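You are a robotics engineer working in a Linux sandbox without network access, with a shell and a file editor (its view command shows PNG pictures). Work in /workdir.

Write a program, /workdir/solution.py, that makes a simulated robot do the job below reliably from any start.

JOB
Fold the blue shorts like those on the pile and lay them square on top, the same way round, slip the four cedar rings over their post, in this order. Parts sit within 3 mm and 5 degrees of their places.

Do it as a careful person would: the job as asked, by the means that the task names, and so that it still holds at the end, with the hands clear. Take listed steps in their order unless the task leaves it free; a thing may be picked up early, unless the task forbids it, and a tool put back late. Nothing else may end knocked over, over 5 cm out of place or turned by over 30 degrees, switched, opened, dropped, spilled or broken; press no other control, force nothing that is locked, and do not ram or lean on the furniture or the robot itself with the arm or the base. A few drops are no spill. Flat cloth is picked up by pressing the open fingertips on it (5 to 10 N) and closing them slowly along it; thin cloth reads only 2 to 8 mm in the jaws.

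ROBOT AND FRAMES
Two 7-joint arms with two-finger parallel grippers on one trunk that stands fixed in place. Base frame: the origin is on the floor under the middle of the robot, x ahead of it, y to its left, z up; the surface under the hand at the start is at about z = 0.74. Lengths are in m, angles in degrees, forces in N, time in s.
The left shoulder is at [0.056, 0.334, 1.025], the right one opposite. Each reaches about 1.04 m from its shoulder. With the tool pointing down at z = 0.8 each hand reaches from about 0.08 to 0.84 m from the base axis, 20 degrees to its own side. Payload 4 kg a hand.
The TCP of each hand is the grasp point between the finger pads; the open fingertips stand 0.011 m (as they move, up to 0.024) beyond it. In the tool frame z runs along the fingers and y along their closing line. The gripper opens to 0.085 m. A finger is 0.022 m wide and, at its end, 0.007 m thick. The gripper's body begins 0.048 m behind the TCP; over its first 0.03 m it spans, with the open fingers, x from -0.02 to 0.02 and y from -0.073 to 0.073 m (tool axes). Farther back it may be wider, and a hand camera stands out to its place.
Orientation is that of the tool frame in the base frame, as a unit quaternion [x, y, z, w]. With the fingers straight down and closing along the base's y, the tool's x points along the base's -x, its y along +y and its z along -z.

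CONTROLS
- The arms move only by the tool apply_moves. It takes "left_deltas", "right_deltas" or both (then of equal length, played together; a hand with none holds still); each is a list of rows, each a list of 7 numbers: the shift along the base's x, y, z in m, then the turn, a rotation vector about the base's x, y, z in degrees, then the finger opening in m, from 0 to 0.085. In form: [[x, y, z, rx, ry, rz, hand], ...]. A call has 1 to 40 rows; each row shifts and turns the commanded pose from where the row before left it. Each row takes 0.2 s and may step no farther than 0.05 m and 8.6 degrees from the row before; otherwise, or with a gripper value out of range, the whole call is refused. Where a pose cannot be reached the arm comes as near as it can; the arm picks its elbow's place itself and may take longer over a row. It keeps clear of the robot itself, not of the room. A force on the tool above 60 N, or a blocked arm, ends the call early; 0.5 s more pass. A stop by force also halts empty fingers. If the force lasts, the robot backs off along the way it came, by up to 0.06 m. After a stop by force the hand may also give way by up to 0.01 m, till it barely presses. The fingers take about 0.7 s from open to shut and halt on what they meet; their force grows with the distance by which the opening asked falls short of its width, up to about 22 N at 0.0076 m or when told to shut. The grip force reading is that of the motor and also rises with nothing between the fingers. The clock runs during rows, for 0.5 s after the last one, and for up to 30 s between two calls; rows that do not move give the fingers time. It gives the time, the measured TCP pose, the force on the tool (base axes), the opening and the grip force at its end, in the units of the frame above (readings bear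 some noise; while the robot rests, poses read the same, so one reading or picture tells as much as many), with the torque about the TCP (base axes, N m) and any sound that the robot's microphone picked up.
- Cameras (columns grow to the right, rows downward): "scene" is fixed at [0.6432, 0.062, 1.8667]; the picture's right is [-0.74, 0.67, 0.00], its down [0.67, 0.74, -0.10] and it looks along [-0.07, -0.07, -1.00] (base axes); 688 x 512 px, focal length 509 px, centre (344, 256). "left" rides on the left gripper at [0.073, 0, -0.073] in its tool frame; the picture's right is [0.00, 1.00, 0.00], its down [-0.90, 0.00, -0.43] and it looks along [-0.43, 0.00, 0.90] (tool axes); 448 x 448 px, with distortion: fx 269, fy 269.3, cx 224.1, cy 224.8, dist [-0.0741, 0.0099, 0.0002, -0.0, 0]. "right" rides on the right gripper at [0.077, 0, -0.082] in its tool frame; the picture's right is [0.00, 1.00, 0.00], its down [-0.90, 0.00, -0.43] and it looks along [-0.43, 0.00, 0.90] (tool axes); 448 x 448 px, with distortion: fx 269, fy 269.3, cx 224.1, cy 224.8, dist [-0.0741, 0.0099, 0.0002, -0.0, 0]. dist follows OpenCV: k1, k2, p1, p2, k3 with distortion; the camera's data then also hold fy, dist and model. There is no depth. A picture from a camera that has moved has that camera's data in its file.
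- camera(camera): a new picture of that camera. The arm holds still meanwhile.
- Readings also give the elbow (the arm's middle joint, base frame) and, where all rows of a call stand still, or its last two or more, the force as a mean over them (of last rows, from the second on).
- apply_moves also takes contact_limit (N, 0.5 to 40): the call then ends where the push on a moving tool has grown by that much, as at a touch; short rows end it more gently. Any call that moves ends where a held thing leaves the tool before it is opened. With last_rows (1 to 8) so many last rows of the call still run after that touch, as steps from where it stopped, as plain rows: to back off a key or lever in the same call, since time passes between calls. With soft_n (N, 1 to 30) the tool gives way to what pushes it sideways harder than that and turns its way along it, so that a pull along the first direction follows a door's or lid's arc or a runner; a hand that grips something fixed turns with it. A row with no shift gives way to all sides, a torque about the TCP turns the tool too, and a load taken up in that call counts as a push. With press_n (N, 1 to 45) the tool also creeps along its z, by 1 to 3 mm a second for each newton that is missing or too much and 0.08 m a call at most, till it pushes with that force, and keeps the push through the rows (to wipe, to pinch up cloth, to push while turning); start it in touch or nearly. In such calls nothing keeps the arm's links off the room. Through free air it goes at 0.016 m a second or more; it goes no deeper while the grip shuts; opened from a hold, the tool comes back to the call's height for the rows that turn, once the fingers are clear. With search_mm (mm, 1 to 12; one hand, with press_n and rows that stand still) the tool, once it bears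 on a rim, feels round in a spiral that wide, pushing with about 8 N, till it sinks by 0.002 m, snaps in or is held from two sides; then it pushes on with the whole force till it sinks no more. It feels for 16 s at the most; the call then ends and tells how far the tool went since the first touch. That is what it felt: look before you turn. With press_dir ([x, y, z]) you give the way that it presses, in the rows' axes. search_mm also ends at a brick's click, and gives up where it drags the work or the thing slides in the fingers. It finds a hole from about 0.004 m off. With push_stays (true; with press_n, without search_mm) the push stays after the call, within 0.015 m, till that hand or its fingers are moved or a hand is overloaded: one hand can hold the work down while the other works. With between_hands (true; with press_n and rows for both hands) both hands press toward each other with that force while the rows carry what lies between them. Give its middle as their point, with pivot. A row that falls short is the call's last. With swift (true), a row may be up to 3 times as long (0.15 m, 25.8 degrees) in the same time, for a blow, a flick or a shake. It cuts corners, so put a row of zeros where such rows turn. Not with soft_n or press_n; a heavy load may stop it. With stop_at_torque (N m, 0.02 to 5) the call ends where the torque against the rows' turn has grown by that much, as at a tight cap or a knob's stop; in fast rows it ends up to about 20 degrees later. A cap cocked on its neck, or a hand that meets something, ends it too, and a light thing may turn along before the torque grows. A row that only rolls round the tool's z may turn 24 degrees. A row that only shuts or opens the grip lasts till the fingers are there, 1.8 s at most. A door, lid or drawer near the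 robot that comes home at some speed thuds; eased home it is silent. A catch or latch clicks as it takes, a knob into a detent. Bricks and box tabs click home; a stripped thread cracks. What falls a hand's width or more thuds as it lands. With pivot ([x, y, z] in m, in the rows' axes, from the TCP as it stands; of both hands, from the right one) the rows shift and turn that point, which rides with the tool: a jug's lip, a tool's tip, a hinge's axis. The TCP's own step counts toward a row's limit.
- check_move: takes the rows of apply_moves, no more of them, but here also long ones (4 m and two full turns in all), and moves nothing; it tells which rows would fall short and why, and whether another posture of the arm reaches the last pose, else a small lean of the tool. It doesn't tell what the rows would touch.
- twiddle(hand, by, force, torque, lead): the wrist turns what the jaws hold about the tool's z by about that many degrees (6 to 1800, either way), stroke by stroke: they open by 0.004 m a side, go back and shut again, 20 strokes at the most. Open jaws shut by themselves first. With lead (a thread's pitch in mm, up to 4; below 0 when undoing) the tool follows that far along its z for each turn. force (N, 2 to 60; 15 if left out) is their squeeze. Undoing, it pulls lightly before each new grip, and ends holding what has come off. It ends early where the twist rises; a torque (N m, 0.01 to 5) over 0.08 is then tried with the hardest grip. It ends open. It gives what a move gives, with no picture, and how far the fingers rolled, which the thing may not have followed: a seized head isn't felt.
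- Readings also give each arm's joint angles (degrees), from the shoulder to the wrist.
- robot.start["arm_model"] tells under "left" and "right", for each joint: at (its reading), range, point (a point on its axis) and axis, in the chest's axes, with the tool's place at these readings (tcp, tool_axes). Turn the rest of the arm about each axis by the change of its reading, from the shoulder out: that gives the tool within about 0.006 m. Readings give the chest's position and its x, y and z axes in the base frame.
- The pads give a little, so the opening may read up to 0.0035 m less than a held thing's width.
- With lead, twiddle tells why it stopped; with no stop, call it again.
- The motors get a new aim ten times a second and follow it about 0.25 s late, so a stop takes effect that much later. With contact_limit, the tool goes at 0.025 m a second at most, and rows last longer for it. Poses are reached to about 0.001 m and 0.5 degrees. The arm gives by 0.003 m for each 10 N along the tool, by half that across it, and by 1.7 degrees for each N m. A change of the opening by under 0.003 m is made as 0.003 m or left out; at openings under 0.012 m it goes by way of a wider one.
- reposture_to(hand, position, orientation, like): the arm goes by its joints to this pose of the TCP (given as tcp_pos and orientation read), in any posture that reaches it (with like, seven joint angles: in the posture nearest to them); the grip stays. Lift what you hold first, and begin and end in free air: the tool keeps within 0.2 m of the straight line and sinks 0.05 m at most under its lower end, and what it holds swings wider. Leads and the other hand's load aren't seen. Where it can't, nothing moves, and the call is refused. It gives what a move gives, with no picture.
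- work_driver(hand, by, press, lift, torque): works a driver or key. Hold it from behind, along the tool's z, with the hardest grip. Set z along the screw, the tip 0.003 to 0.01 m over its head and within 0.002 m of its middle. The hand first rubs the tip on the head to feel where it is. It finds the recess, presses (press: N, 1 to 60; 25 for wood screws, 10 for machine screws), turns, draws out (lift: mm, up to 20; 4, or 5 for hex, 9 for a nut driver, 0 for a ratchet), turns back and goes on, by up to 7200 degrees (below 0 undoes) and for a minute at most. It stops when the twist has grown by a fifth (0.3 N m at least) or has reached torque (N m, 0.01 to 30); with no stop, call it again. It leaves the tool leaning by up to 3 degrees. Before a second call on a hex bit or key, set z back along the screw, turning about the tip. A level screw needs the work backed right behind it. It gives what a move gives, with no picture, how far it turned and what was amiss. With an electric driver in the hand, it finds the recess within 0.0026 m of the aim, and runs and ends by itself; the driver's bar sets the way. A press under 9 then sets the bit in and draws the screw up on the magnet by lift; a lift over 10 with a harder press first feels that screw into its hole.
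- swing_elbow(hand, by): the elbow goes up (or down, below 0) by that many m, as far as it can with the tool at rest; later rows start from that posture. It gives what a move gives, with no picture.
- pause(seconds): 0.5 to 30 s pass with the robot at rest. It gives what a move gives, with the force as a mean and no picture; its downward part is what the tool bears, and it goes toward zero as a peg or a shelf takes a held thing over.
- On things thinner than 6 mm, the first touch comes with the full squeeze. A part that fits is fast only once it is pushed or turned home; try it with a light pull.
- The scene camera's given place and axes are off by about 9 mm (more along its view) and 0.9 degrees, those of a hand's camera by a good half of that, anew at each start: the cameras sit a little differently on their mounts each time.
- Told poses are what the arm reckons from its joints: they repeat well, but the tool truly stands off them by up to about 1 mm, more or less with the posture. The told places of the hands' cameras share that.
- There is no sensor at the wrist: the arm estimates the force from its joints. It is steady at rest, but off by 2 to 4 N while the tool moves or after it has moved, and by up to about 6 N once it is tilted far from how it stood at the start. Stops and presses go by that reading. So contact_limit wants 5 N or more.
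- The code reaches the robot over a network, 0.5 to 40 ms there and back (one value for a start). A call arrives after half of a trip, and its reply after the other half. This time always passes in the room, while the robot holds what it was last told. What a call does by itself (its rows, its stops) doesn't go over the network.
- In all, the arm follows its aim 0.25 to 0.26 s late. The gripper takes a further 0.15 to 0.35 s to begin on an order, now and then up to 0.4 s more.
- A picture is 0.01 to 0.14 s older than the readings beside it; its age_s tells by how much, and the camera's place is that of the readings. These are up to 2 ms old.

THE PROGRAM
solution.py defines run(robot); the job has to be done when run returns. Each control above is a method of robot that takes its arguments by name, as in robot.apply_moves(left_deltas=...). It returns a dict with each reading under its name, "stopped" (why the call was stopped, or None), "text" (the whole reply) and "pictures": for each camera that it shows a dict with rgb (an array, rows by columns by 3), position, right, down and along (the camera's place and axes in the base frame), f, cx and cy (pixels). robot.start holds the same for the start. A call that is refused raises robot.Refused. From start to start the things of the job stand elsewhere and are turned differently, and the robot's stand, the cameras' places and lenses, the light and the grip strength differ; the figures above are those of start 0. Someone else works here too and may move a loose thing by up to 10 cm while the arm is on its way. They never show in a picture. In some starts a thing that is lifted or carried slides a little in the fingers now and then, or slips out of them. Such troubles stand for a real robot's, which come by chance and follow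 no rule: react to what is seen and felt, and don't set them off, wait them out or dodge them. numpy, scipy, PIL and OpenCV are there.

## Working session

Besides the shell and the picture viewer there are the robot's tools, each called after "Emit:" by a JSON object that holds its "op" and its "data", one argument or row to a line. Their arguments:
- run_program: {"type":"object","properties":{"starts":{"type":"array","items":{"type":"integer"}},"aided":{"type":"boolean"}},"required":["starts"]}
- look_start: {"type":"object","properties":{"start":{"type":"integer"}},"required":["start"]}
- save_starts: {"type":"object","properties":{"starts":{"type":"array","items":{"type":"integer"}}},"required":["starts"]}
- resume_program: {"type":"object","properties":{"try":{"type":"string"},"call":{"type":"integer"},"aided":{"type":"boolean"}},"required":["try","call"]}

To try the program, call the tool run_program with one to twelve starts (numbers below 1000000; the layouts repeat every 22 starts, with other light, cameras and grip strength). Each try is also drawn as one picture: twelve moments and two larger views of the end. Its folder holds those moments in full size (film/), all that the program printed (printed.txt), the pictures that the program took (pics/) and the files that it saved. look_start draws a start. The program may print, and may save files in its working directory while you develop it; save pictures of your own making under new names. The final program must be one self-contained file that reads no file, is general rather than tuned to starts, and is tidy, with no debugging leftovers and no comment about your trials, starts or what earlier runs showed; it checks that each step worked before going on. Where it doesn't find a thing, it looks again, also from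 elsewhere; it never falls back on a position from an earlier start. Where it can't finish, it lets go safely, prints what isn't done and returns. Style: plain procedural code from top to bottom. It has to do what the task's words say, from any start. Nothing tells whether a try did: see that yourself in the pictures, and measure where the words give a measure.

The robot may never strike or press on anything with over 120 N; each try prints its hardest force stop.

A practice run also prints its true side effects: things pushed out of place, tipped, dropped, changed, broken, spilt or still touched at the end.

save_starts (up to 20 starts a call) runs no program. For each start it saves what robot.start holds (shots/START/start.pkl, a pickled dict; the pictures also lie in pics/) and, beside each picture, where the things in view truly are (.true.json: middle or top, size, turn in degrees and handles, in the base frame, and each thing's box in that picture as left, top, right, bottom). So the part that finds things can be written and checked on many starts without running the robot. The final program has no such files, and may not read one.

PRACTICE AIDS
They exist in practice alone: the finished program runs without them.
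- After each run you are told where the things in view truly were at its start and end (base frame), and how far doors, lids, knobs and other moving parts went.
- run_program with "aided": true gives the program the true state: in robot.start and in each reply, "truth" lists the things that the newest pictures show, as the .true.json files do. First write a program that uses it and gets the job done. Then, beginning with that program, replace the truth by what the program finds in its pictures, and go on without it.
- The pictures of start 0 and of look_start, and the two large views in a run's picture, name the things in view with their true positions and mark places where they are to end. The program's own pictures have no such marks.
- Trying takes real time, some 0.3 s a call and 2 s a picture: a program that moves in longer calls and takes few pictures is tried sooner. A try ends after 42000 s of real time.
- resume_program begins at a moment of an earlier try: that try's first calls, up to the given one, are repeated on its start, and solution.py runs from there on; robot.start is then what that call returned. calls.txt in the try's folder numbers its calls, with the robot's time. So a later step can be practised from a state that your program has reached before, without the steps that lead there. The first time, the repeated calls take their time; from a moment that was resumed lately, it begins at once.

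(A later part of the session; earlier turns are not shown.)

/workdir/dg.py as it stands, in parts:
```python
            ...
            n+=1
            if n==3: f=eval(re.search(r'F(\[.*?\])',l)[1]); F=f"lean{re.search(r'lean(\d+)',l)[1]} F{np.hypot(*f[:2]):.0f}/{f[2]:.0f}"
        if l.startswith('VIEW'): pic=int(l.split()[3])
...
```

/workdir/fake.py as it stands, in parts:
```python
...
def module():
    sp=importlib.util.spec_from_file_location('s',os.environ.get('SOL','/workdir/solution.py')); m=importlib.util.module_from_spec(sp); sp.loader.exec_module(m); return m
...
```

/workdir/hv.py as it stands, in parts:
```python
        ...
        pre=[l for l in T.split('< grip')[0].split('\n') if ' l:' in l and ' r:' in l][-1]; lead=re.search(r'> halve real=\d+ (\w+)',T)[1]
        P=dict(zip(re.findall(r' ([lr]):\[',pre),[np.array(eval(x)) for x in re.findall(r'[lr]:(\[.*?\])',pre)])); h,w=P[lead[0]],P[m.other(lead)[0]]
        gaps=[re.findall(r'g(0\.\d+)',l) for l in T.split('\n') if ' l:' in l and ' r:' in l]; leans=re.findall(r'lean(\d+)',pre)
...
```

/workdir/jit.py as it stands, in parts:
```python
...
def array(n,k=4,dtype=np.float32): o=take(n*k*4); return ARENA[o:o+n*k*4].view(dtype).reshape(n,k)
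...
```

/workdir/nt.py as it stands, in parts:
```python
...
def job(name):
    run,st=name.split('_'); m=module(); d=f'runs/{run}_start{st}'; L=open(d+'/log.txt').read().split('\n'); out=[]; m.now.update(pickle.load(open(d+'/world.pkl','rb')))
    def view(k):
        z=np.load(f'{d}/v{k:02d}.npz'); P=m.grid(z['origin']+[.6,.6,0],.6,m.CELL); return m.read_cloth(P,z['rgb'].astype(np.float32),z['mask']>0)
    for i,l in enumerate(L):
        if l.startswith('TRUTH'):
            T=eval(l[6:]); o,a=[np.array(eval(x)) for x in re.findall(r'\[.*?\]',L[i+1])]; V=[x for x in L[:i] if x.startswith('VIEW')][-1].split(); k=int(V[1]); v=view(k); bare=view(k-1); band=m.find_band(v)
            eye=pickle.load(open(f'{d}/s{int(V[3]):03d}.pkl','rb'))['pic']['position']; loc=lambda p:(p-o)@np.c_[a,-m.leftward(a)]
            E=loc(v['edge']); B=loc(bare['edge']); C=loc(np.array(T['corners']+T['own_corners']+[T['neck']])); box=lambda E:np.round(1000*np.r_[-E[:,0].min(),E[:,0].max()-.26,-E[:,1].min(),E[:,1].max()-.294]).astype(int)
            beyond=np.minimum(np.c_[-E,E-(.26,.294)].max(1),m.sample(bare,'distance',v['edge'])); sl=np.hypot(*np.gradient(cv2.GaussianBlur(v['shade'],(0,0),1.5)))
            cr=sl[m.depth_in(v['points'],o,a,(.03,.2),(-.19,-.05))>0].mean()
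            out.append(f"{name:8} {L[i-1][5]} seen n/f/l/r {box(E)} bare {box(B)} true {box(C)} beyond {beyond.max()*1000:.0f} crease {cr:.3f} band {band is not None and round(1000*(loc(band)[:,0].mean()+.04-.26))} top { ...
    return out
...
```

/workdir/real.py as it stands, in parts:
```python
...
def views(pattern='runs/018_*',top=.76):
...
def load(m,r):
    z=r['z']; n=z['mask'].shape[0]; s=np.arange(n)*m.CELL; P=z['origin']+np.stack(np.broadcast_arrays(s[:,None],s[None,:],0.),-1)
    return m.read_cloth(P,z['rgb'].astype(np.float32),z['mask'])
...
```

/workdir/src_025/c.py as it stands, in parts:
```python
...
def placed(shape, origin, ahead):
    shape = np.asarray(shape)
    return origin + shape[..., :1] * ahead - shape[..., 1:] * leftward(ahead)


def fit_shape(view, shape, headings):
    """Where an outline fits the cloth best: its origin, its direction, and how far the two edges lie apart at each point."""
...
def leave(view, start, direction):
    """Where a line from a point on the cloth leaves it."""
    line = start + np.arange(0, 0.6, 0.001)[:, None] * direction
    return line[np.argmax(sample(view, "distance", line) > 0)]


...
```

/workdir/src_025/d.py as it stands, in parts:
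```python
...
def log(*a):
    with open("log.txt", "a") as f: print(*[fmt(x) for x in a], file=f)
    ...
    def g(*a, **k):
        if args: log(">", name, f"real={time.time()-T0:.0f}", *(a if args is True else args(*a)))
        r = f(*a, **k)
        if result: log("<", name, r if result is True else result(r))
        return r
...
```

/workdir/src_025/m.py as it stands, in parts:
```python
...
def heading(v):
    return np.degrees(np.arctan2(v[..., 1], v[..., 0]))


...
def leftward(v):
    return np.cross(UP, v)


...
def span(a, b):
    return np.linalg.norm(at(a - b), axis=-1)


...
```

```bash
cd /workdir; export OMP_NUM_THREADS=1; cat > sg.py <<'E'
# strips before stacking, in the strip's frame, with the finger places: sg.py size cols run_st...
import sys,re,cv2,numpy as np
from fake import module
m=module(); ims=[]; S=int(sys.argv[1])
for name in sys.argv[3:]:
    run,st=name.split('_'); d=f'runs/{run}_start{st}'; L=open(d+'/log.txt').read().split('\n')
    for i,l in enumerate(L):
        if l.startswith('> stack'):
            o,a=[np.array(eval(x)) for x in re.findall(r'\[.*?\]',l)]; V=[x for x in L[:i] if x.startswith('VIEW')][-2]; k=int(V.split()[1]); z=np.load(f'{d}/v{k:02d}.npz'); T=eval(V[V.index('{'):])
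            H=int(S*.56/.38); u,v=np.meshgrid(np.linspace(.29,-.27,H),np.linspace(-.04,.34,S),indexing='ij'); P=o+u[...,None]*a-v[...,None]*m.leftward(a); q=((P-z['origin'])[...,:2]/m.CELL).astype(np.float32)
            s=np.log(z['rgb'].astype(np.float32).sum(-1)+20); g=np.clip(150+(s-cv2.GaussianBlur(s,(0,0),4))*350+(s-np.median(s[z['mask']>0]))*120,0,255); g[z['mask']==0]=240
            im=cv2.cvtColor(cv2.remap(g.astype(np.uint8),q[...,1],q[...,0],cv2.INTER_LINEAR),cv2.COLOR_GRAY2BGR)
            px=lambda p:(int((-(np.array(p)-o)@m.leftward(a)+.04)/.38*S),int((.29-(np.array(p)-o)@a)/.56*H))
            for j,p in enumerate((T['own_corners'] or [])+[T['neck']]): cv2.circle(im,px(p),3,[(0,180,0),(0,0,255),(255,0,0)][j//2],-1)
            M=[x for x in L[i:i+8] if ' l:[' in x and ' r:[' in x][:2]; txt=''
            for h,bite in (('l',.035),('r',.05)):
                p=np.array(eval(re.search(h+r':(\[.*?\])',M[0])[1])); w=float(re.findall(r' g([\d.]+)',M[0])[h=='r']); lean=int(re.findall(r'lean(\d+)',M[0])[h=='r'])
                for sgn in (1,-1): cv2.drawMarker(im,px(p+sgn*w/2*m.leftward(a)),(0,140,255),cv2.MARKER_CROSS,9,2)
                txt+=f" {lean}/{1000*float(re.findall(r' g([\d.]+)',M[1])[h=='r']):.1f}"
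            cv2.putText(im,f'{name[1:]}{txt}',(2,11),0,.38,(0,0,255),1,cv2.LINE_AA); ims.append(im)
N=int(sys.argv[2]); ims+=[ims[0]*0]*(-len(ims)%N); cv2.imwrite('v/a.png',np.vstack([np.hstack(ims[k:k+N]) for k in range(0,len(ims),N)]))
E
python sg.py 198 8 025_{95,105,89,90,91,93,98,100,101,108,109} 024_22
```

```text
(no output)
```

View /workdir/v/a.png

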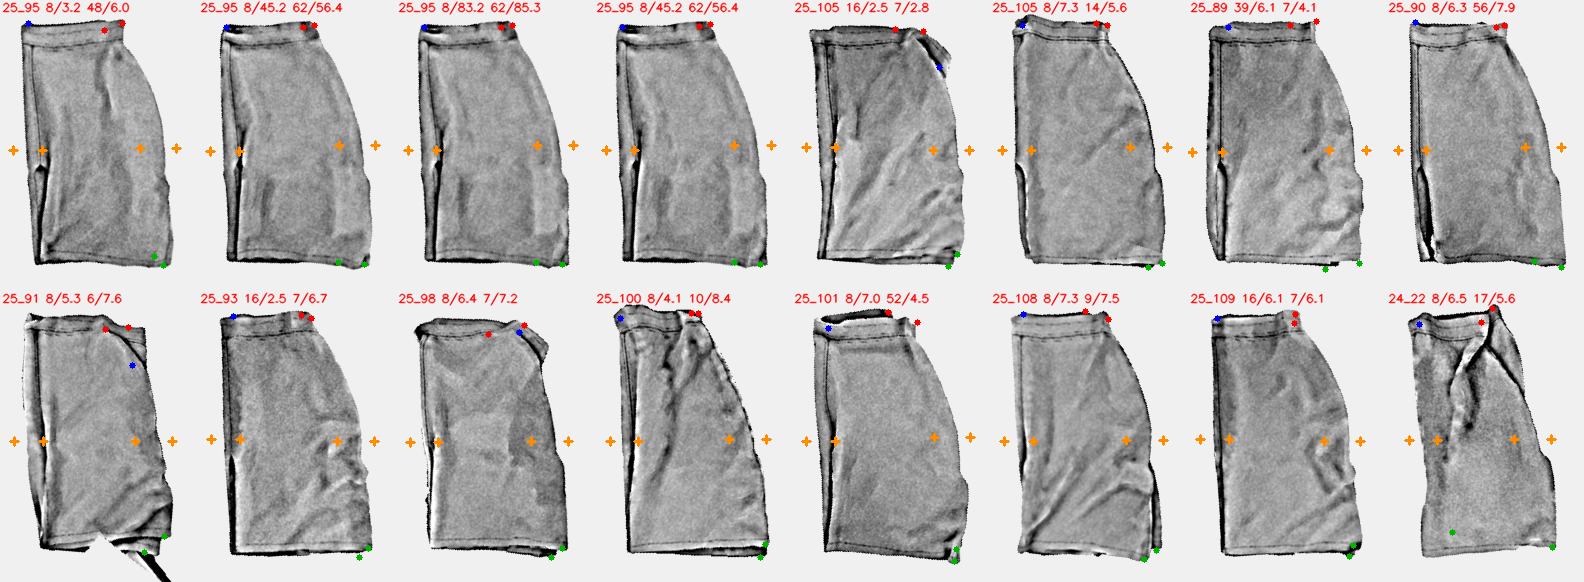

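```bash
cd /workdir; cat > sf.py <<'E'
import re,glob,sys
for d in sorted(glob.glob('runs/02[345]_start*')):
    try: L=open(d+'/log.txt').read().split('\n')
    except: continue
    for i,l in enumerate(L):
        if l.startswith('> stack'):
            j=next(k for k in range(i,len(L)) if L[k].startswith('< stack') or k==len(L)-1); M=[x for x in L[i:j] if ' l:[' in x and ' r:[' in x]
            g=lambda x:[(float(a.split(',')[2]),int(b),float(c.split(',')[2]),float(e)) for a,b,c,e in re.findall(r':\[(.*?)\] lean(\d+) F\[(.*?)\] g([\d.]+)',x)]
            R=[g(x) for x in M[:3]]; T=[x for x in L[j:j+40] if x.startswith('TRUTH')]; T=eval(T[0][6:]) if T else {}
            print(d[5:].replace('start',''),' | '.join(f"{h} lean{R[0][k][1]:2} F{R[0][k][2]:4.1f}>{R[1][k][2]:4.1f} g"+'>'.join(f'{r[k][3]*1000:.1f}' for r in R[1:])+f" endlean {R[-1][k][1]}" for k,h in enumerate('lr')),T.get('lies_open'),L[j][8:], [x[x.index('[\'',60):][:150] for x in M[:2] if 'MOVE!' in x and '[\'' in x][:1])
E
python sf.py
```

```text
023_15 l lean 8 F 3.6> 9.5 g6.4>4.3 endlean 13 | r lean12 F 4.2> 4.1 g4.1>4.1 endlean 22 0.29 True []
023_20 l lean 9 F 1.2> 9.6 g8.0>2.7 endlean 75 | r lean 6 F 4.9> 7.7 g3.2>2.4 endlean 9 0.39 True []
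023_3 l lean 8 F 1.4> 7.2 g4.3>3.5 endlean 72 | r lean 6 F 5.3> 7.0 g6.7>6.5 endlean 10 0.31 True []
023_6 l lean18 F 2.3> 4.4 g6.8>5.4 endlean 29 | r lean 6 F 3.0> 2.5 g7.5>7.1 endlean 13 0.3 True []
023_8 l lean20 F 4.8> 6.8 g8.3>4.5 endlean 29 | r lean 7 F 5.2>10.3 g6.4>4.5 endlean 12 0.3 True []
023_9 l lean29 F 2.1> 4.8 g3.2>3.2 endlean 39 | r lean 6 F 1.5> 5.6 g7.2>6.5 endlean 13 0.32 True []
024_22 l lean 8 F 3.5> 6.6 g6.5>4.1 endlean 47 | r lean17 F 0.0> 3.5 g5.6>2.7 endlean 47 0.33 True []
024_5 l lean 7 F 4.5> 7.1 g7.7>4.4 endlean 47 | r lean10 F 2.3> 7.8 g10.0>8.0 endlean 46 0.29 True []
024_86 l lean 9 F 2.7> 4.7 g2.3>2.3 endlean 79 | r lean 7 F 2.1> 4.3 g6.7>5.2 endlean 47 0.3 True []
025_100 l lean 8 F 1.0>10.1 g4.1>4.1 endlean 54 | r lean10 F 1.8> 3.6 g8.4>4.3 endlean 47 0.28 True []
025_101 l lean 8 F 3.1> 6.5 g7.0>2.9 endlean 74 | r lean52 F 4.0> 8.6 g4.5>3.5 endlean 47 0.28 True []
025_105 l lean16 F 3.9> 6.1 g2.5>2.0 endlean 53 | r lean 7 F 1.2> 3.3 g2.8>2.8 endlean 47 0.38 True []
025_105 l lean 8 F 4.9>11.2 g7.3>5.9 endlean 53 | r lean14 F 2.9> 5.7 g5.6>4.5 endlean 47 0.3 True []
025_108 l lean 8 F 1.5> 4.9 g7.3>3.2 endlean 78 | r lean 9 F 3.1> 5.1 g7.5>3.5 endlean 47 0.29 True []
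025_109 l lean16 F 1.6> 3.2 g6.1>2.9 endlean 47 | r lean 7 F 2.4> 9.1 g6.1>4.7 endlean 47 0.28 True []
025_89 l lean39 F 4.8> 1.6 g6.1>0.0 endlean 38 | r lean 7 F 2.4> 3.0 g4.1>4.1 endlean 13 0.47 False []
025_90 l lean 8 F 5.3> 8.5 g6.3>3.3 endlean 75 | r lean56 F 3.4> 2.9 g7.9>5.6 endlean 49 0.27 True []
025_91 l lean 8 F 1.4> 3.1 g5.3>2.3 endlean 80 | r lean 6 F 3.1>10.7 g7.6>6.9 endlean 47 0.29 True []
025_93 l lean16 F 4.7> 4.0 g2.5>2.5 endlean 47 | r lean 7 F 3.0> 6.6 g6.7>4.0 endlean 48 0.3 True []
025_95 l lean 8 F 1.1> 1.8 g3.2>2.7 endlean 76 | r lean48 F 5.5> 6.2 g6.0>4.0 endlean 47 0.39 True []
025_95 l lean 8 F-2.4>-1.3 g45.2>85.3 endlean 10 | r lean62 F 2.1> 2.3 g56.4>84.4 endlean 63 None None ["['right hand out of reach, approached as far as the arm can: row 1 (row 1: joint 4 at its end (1 is at the shoulder); short by 0.011 m and 1.0 degrees"]
025_95 l lean 8 F-1.6>-1.8 g83.2 endlean 8 | r lean62 F 1.9> 0.9 g85.3 endlean 62 None None ["['right hand out of reach, approached as far as the arm can: row 4 (row 4: joint 4 at its end (1 is at the shoulder); short by 0.021 m and 0.0 degrees"]
025_95 l lean 8 F-0.6>-0.2 g45.2>85.3 endlean 10 | r lean62 F 1.8> 1.6 g56.4>84.4 endlean 63 None None ["['right hand out of reach, approached as far as the arm can: row 1 (row 1: joint 4 at its end (1 is at the shoulder); short by 0.011 m and 1.0 degrees"]
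025_98 l lean 8 F-1.8> 1.6 g6.4>4.5 endlean 82 | r lean 7 F 3.0> 8.3 g7.2>5.1 endlean 47 0.31 True []
```

```bash
cd /workdir; export OMP_NUM_THREADS=1; python seq.py 025 200 8 102:4:14 90:5:14 109:9:15 100:6:9 101:9:11
```

```text
(no output)
```

View /workdir/v/a.png

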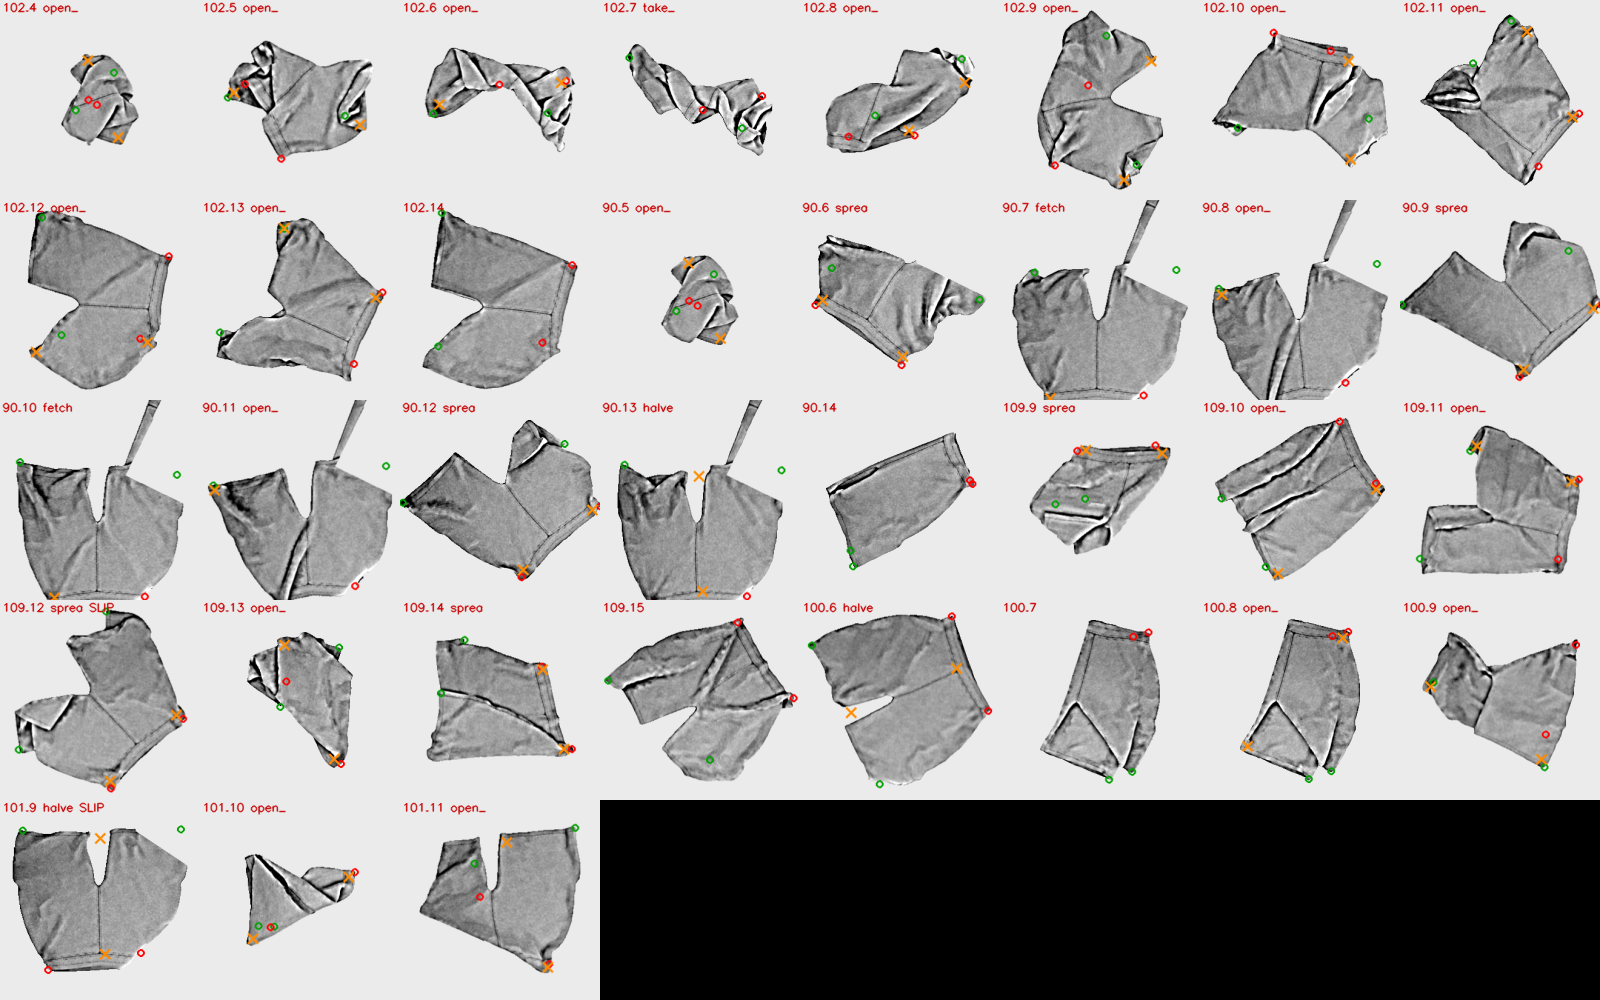

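```bash
cd /workdir; export OMP_NUM_THREADS=1; cat > hf.py <<'E'
import re,glob,sys,numpy as np,real
from fake import module
m=module()
for d in sorted(glob.glob('runs/02[45]_start*')):
    L=open(d+'/log.txt').read().split('\n'); VS={r['k']:r for r in real.views(d)}
    for i,l in enumerate(L):
        if l.startswith('> halve'):
            lead=l.split()[3]; j=next(k for k in range(i,len(L)) if L[k].startswith('< halve') or k==len(L)-1); M=[x for x in L[i:j] if ' l:[' in x and ' r:[' in x]
            g=lambda x:[(float(a.split(',')[2]),int(b),float(c.split(',')[2]),float(e)) for a,b,c,e in re.findall(r':\[(.*?)\] lean(\d+) F\[(.*?)\] g([\d.]+)',x)]
            R=[g(x) for x in M[:3]]; k=int(lead=='left'); V=[x for x in L[j:] if x.startswith('VIEW')]; s=''
            if V and L[j]!='< halve None' and int(V[0].split()[1]) in VS:
                r=VS[int(V[0].split()[1])]; v=real.load(m,r); o,a,ap=m.fit_shape(v,m.HALVED,[m.heading(np.array(eval(L[j][8:])))]); n=np.array(r['truth']['neck'])-o
                W=[round(1000*m.span(m.leave(v,m.placed((u,.1),o,a),-m.leftward(a)),m.leave(v,m.placed((u,.1),o,a),m.leftward(a)))) for u in (.21,.18,0)]
                s=f"neck {n@a:.2f},{-n@m.leftward(a):.2f} widths {W} p90 {np.percentile(ap,90):.3f} max {ap.max():.3f}"
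            print(d[6:].replace('start',''),' | '.join(f"{h} lean{R[0][k][1]:2} F{R[0][k][2]:4.1f}>{R[1][k][2]:4.1f} g"+'>'.join(f'{r[k][3]*1000:.1f}' for r in R[1:]) for k,h in ((k,'waist'),(1-k,'hem'))),s)
E
python hf.py
```

```text
24_22 waist lean 0 F 2.6> 4.0 g2.7>4.8 | hem lean 3 F 4.5> 5.1 g6.5>2.4 neck 0.23,0.02 widths [195, 204, 227] p90 0.020 max 0.028
24_25 waist lean 0 F 3.2> 6.4 g1.2>84.9 | hem lean45 F 2.4> 5.5 g3.7>85.3 
24_25 waist lean 0 F 1.7> 6.0 g4.0>4.0 | hem lean46 F 0.8> 3.1 g4.0>4.0 neck 0.23,0.03 widths [190, 207, 283] p90 0.021 max 0.026
24_43 waist lean26 F 4.7> 3.5 g1.9>1.9 | hem lean 0 F 5.7> 3.6 g4.3>3.6 neck 0.22,-0.01 widths [255, 275, 309] p90 0.037 max 0.052
24_43 waist lean18 F 2.4> 5.8 g2.9>2.9 | hem lean 0 F 4.8> 3.9 g9.2>0.0 
24_5 waist lean 0 F 2.7> 7.5 g3.6>8.0 | hem lean 3 F 3.0> 4.6 g8.8>3.6 neck 0.22,0.02 widths [192, 205, 256] p90 0.008 max 0.019
24_86 waist lean 0 F 2.8> 6.0 g4.3>2.0 | hem lean44 F 2.7> 5.1 g4.9>4.1 neck 0.24,0.03 widths [210, 218, 263] p90 0.011 max 0.048
25_100 waist lean13 F 2.0> 5.3 g2.7>2.7 | hem lean 0 F 2.8> 5.4 g2.7>2.4 neck 0.24,0.03 widths [222, 242, 304] p90 0.034 max 0.056
25_100 waist lean 0 F 2.0> 4.3 g4.3>2.7 | hem lean 3 F 0.9> 3.9 g3.2>4.3 neck 0.24,0.01 widths [174, 191, 255] p90 0.012 max 0.025
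25_101 waist lean54 F 3.9> 2.4 g6.7>0.0 | hem lean 8 F 2.6> 5.2 g6.7>3.2 
25_101 waist lean54 F 2.9> 2.9 g9.6>9.6 | hem lean10 F 2.9> 5.3 g3.5>3.5 neck 0.22,0.03 widths [199, 209, 270] p90 0.009 max 0.015
25_105 waist lean30 F 2.4> 3.1 g5.3>2.5 | hem lean 0 F 5.3> 7.6 g3.6>3.1 neck 0.16,0.24 widths [245, 266, 267] p90 0.017 max 0.049
25_105 waist lean 0 F 3.2> 7.9 g3.9>3.6 | hem lean 3 F 3.8>12.0 g3.6>3.9 neck 0.24,0.02 widths [186, 208, 270] p90 0.007 max 0.013
25_108 waist lean 0 F 0.5> 6.4 g3.5>2.5 | hem lean46 F 3.3> 5.2 g2.5>3.5 neck 0.24,0.02 widths [196, 215, 258] p90 0.007 max 0.015
25_109 waist lean22 F 0.6> 5.7 g2.5>2.2 | hem lean 0 F 6.1> 7.6 g6.8>4.7 neck 0.24,0.02 widths [184, 206, 262] p90 0.007 max 0.017
25_89 waist lean42 F 1.6> 4.5 g4.1>4.1 | hem lean 0 F 3.9> 7.0 g5.1>5.1 neck 0.24,0.04 widths [205, 225, 286] p90 0.019 max 0.024
25_90 waist lean54 F 0.9> 5.7 g2.0>2.0 | hem lean10 F 2.2> 8.3 g5.0>4.3 neck 0.25,0.02 widths [189, 206, 269] p90 0.008 max 0.015
25_91 waist lean 0 F 2.6> 7.1 g5.6>8.3 | hem lean52 F-1.0> 2.0 g8.9>5.0 neck 0.15,0.21 widths [236, 237, 257] p90 0.022 max 0.062
25_93 waist lean18 F 2.7> 5.1 g2.7>2.5 | hem lean 0 F 5.0> 7.4 g3.5>3.5 neck 0.24,0.03 widths [189, 210, 266] p90 0.007 max 0.015
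25_95 waist lean54 F 5.4> 7.8 g2.4>2.0 | hem lean 6 F-0.1> 5.8 g3.6>3.6 neck 0.24,0.02 widths [198, 218, 269] p90 0.008 max 0.012
25_95 waist lean54 F 5.7>10.1 g6.4>6.0 | hem lean10 F 2.9> 4.3 g5.2>3.6 neck 0.24,0.02 widths [196, 216, 270] p90 0.008 max 0.016
25_98 waist lean 0 F 3.3> 6.5 g4.8>3.5 | hem lean38 F 0.7> 1.1 g3.5>4.8 neck 0.21,0.20 widths [238, 250, 257] p90 0.016 max 0.039
```

```bash
cd /workdir; export OMP_NUM_THREADS=1; cat > wv.py <<'E'
import sys,re,cv2,numpy as np
from fake import module
m=module(); ims=[]; S=260
for name in sys.argv[1:]:
    run,st=name.split('_'); d=f'runs/{run}_start{st}'; L=open(d+'/log.txt').read().split('\n')
    for i,l in enumerate(L):
        if l.startswith('> halve'):
            V=[x for x in L[:i] if x.startswith('VIEW')][-1]; k=int(V.split()[1]); z=np.load(f'{d}/v{k:02d}.npz'); T=eval(V[V.index('{'):]); W=eval([x for x in L[:i] if x.startswith('< find_waist')][-1][13:]); o,a=np.array(W['seam'][0]),-np.array(W['seam'][1])
            H=130; u,v=np.meshgrid(np.linspace(.1,-.11,H),np.linspace(-.21,.21,S),indexing='ij'); P=o+u[...,None]*a-v[...,None]*m.leftward(a); q=((P-z['origin'])[...,:2]/m.CELL).astype(np.float32)
            s=np.log(z['rgb'].astype(np.float32).sum(-1)+20); g=np.clip(150+(s-cv2.GaussianBlur(s,(0,0),4))*350+(s-np.median(s[z['mask']>0]))*160,0,255); g[z['mask']==0]=240
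            im=cv2.cvtColor(cv2.remap(g.astype(np.uint8),q[...,1],q[...,0],cv2.INTER_LINEAR),cv2.COLOR_GRAY2BGR)
            px=lambda p:(int((-(np.array(p)-o)@m.leftward(a)+.21)/.42*S),int((.1-(np.array(p)-o)@a)/.21*H))
            for j,p in enumerate((T['own_corners'] or [])+[T['neck']]): cv2.circle(im,px(p),3,[(0,180,0),(0,0,255),(255,0,0)][j//2],-1)
            M=[x for x in L[i:i+30] if ' l:[' in x and ' r:[' in x][:2]; h='r' if l.split()[3]=='left' else 'l'
            p=np.array(eval(re.search(h+r':(\[.*?\])',M[0])[1])); w=float(re.findall(r' g([\d.]+)',M[0])[h=='r'])
            for sgn in (1,-1): cv2.drawMarker(im,px(p+sgn*w/2*a),(0,140,255),cv2.MARKER_CROSS,9,2)
            cv2.putText(im,f"{name[1:]} z{(T['neck'][2]-.74)*1000:.0f}",(2,11),0,.38,(0,0,255),1,cv2.LINE_AA); ims.append(im)
N=6; ims+=[ims[0]*0]*(-len(ims)%N); cv2.imwrite('v/a.png',np.vstack([np.hstack(ims[k:k+N]) for k in range(0,len(ims),N)]))
E
python wv.py 025_{91,98,105,93,100,108,109,89,95,101,90} 024_{5,86,22}
```

```text
(no output)
```

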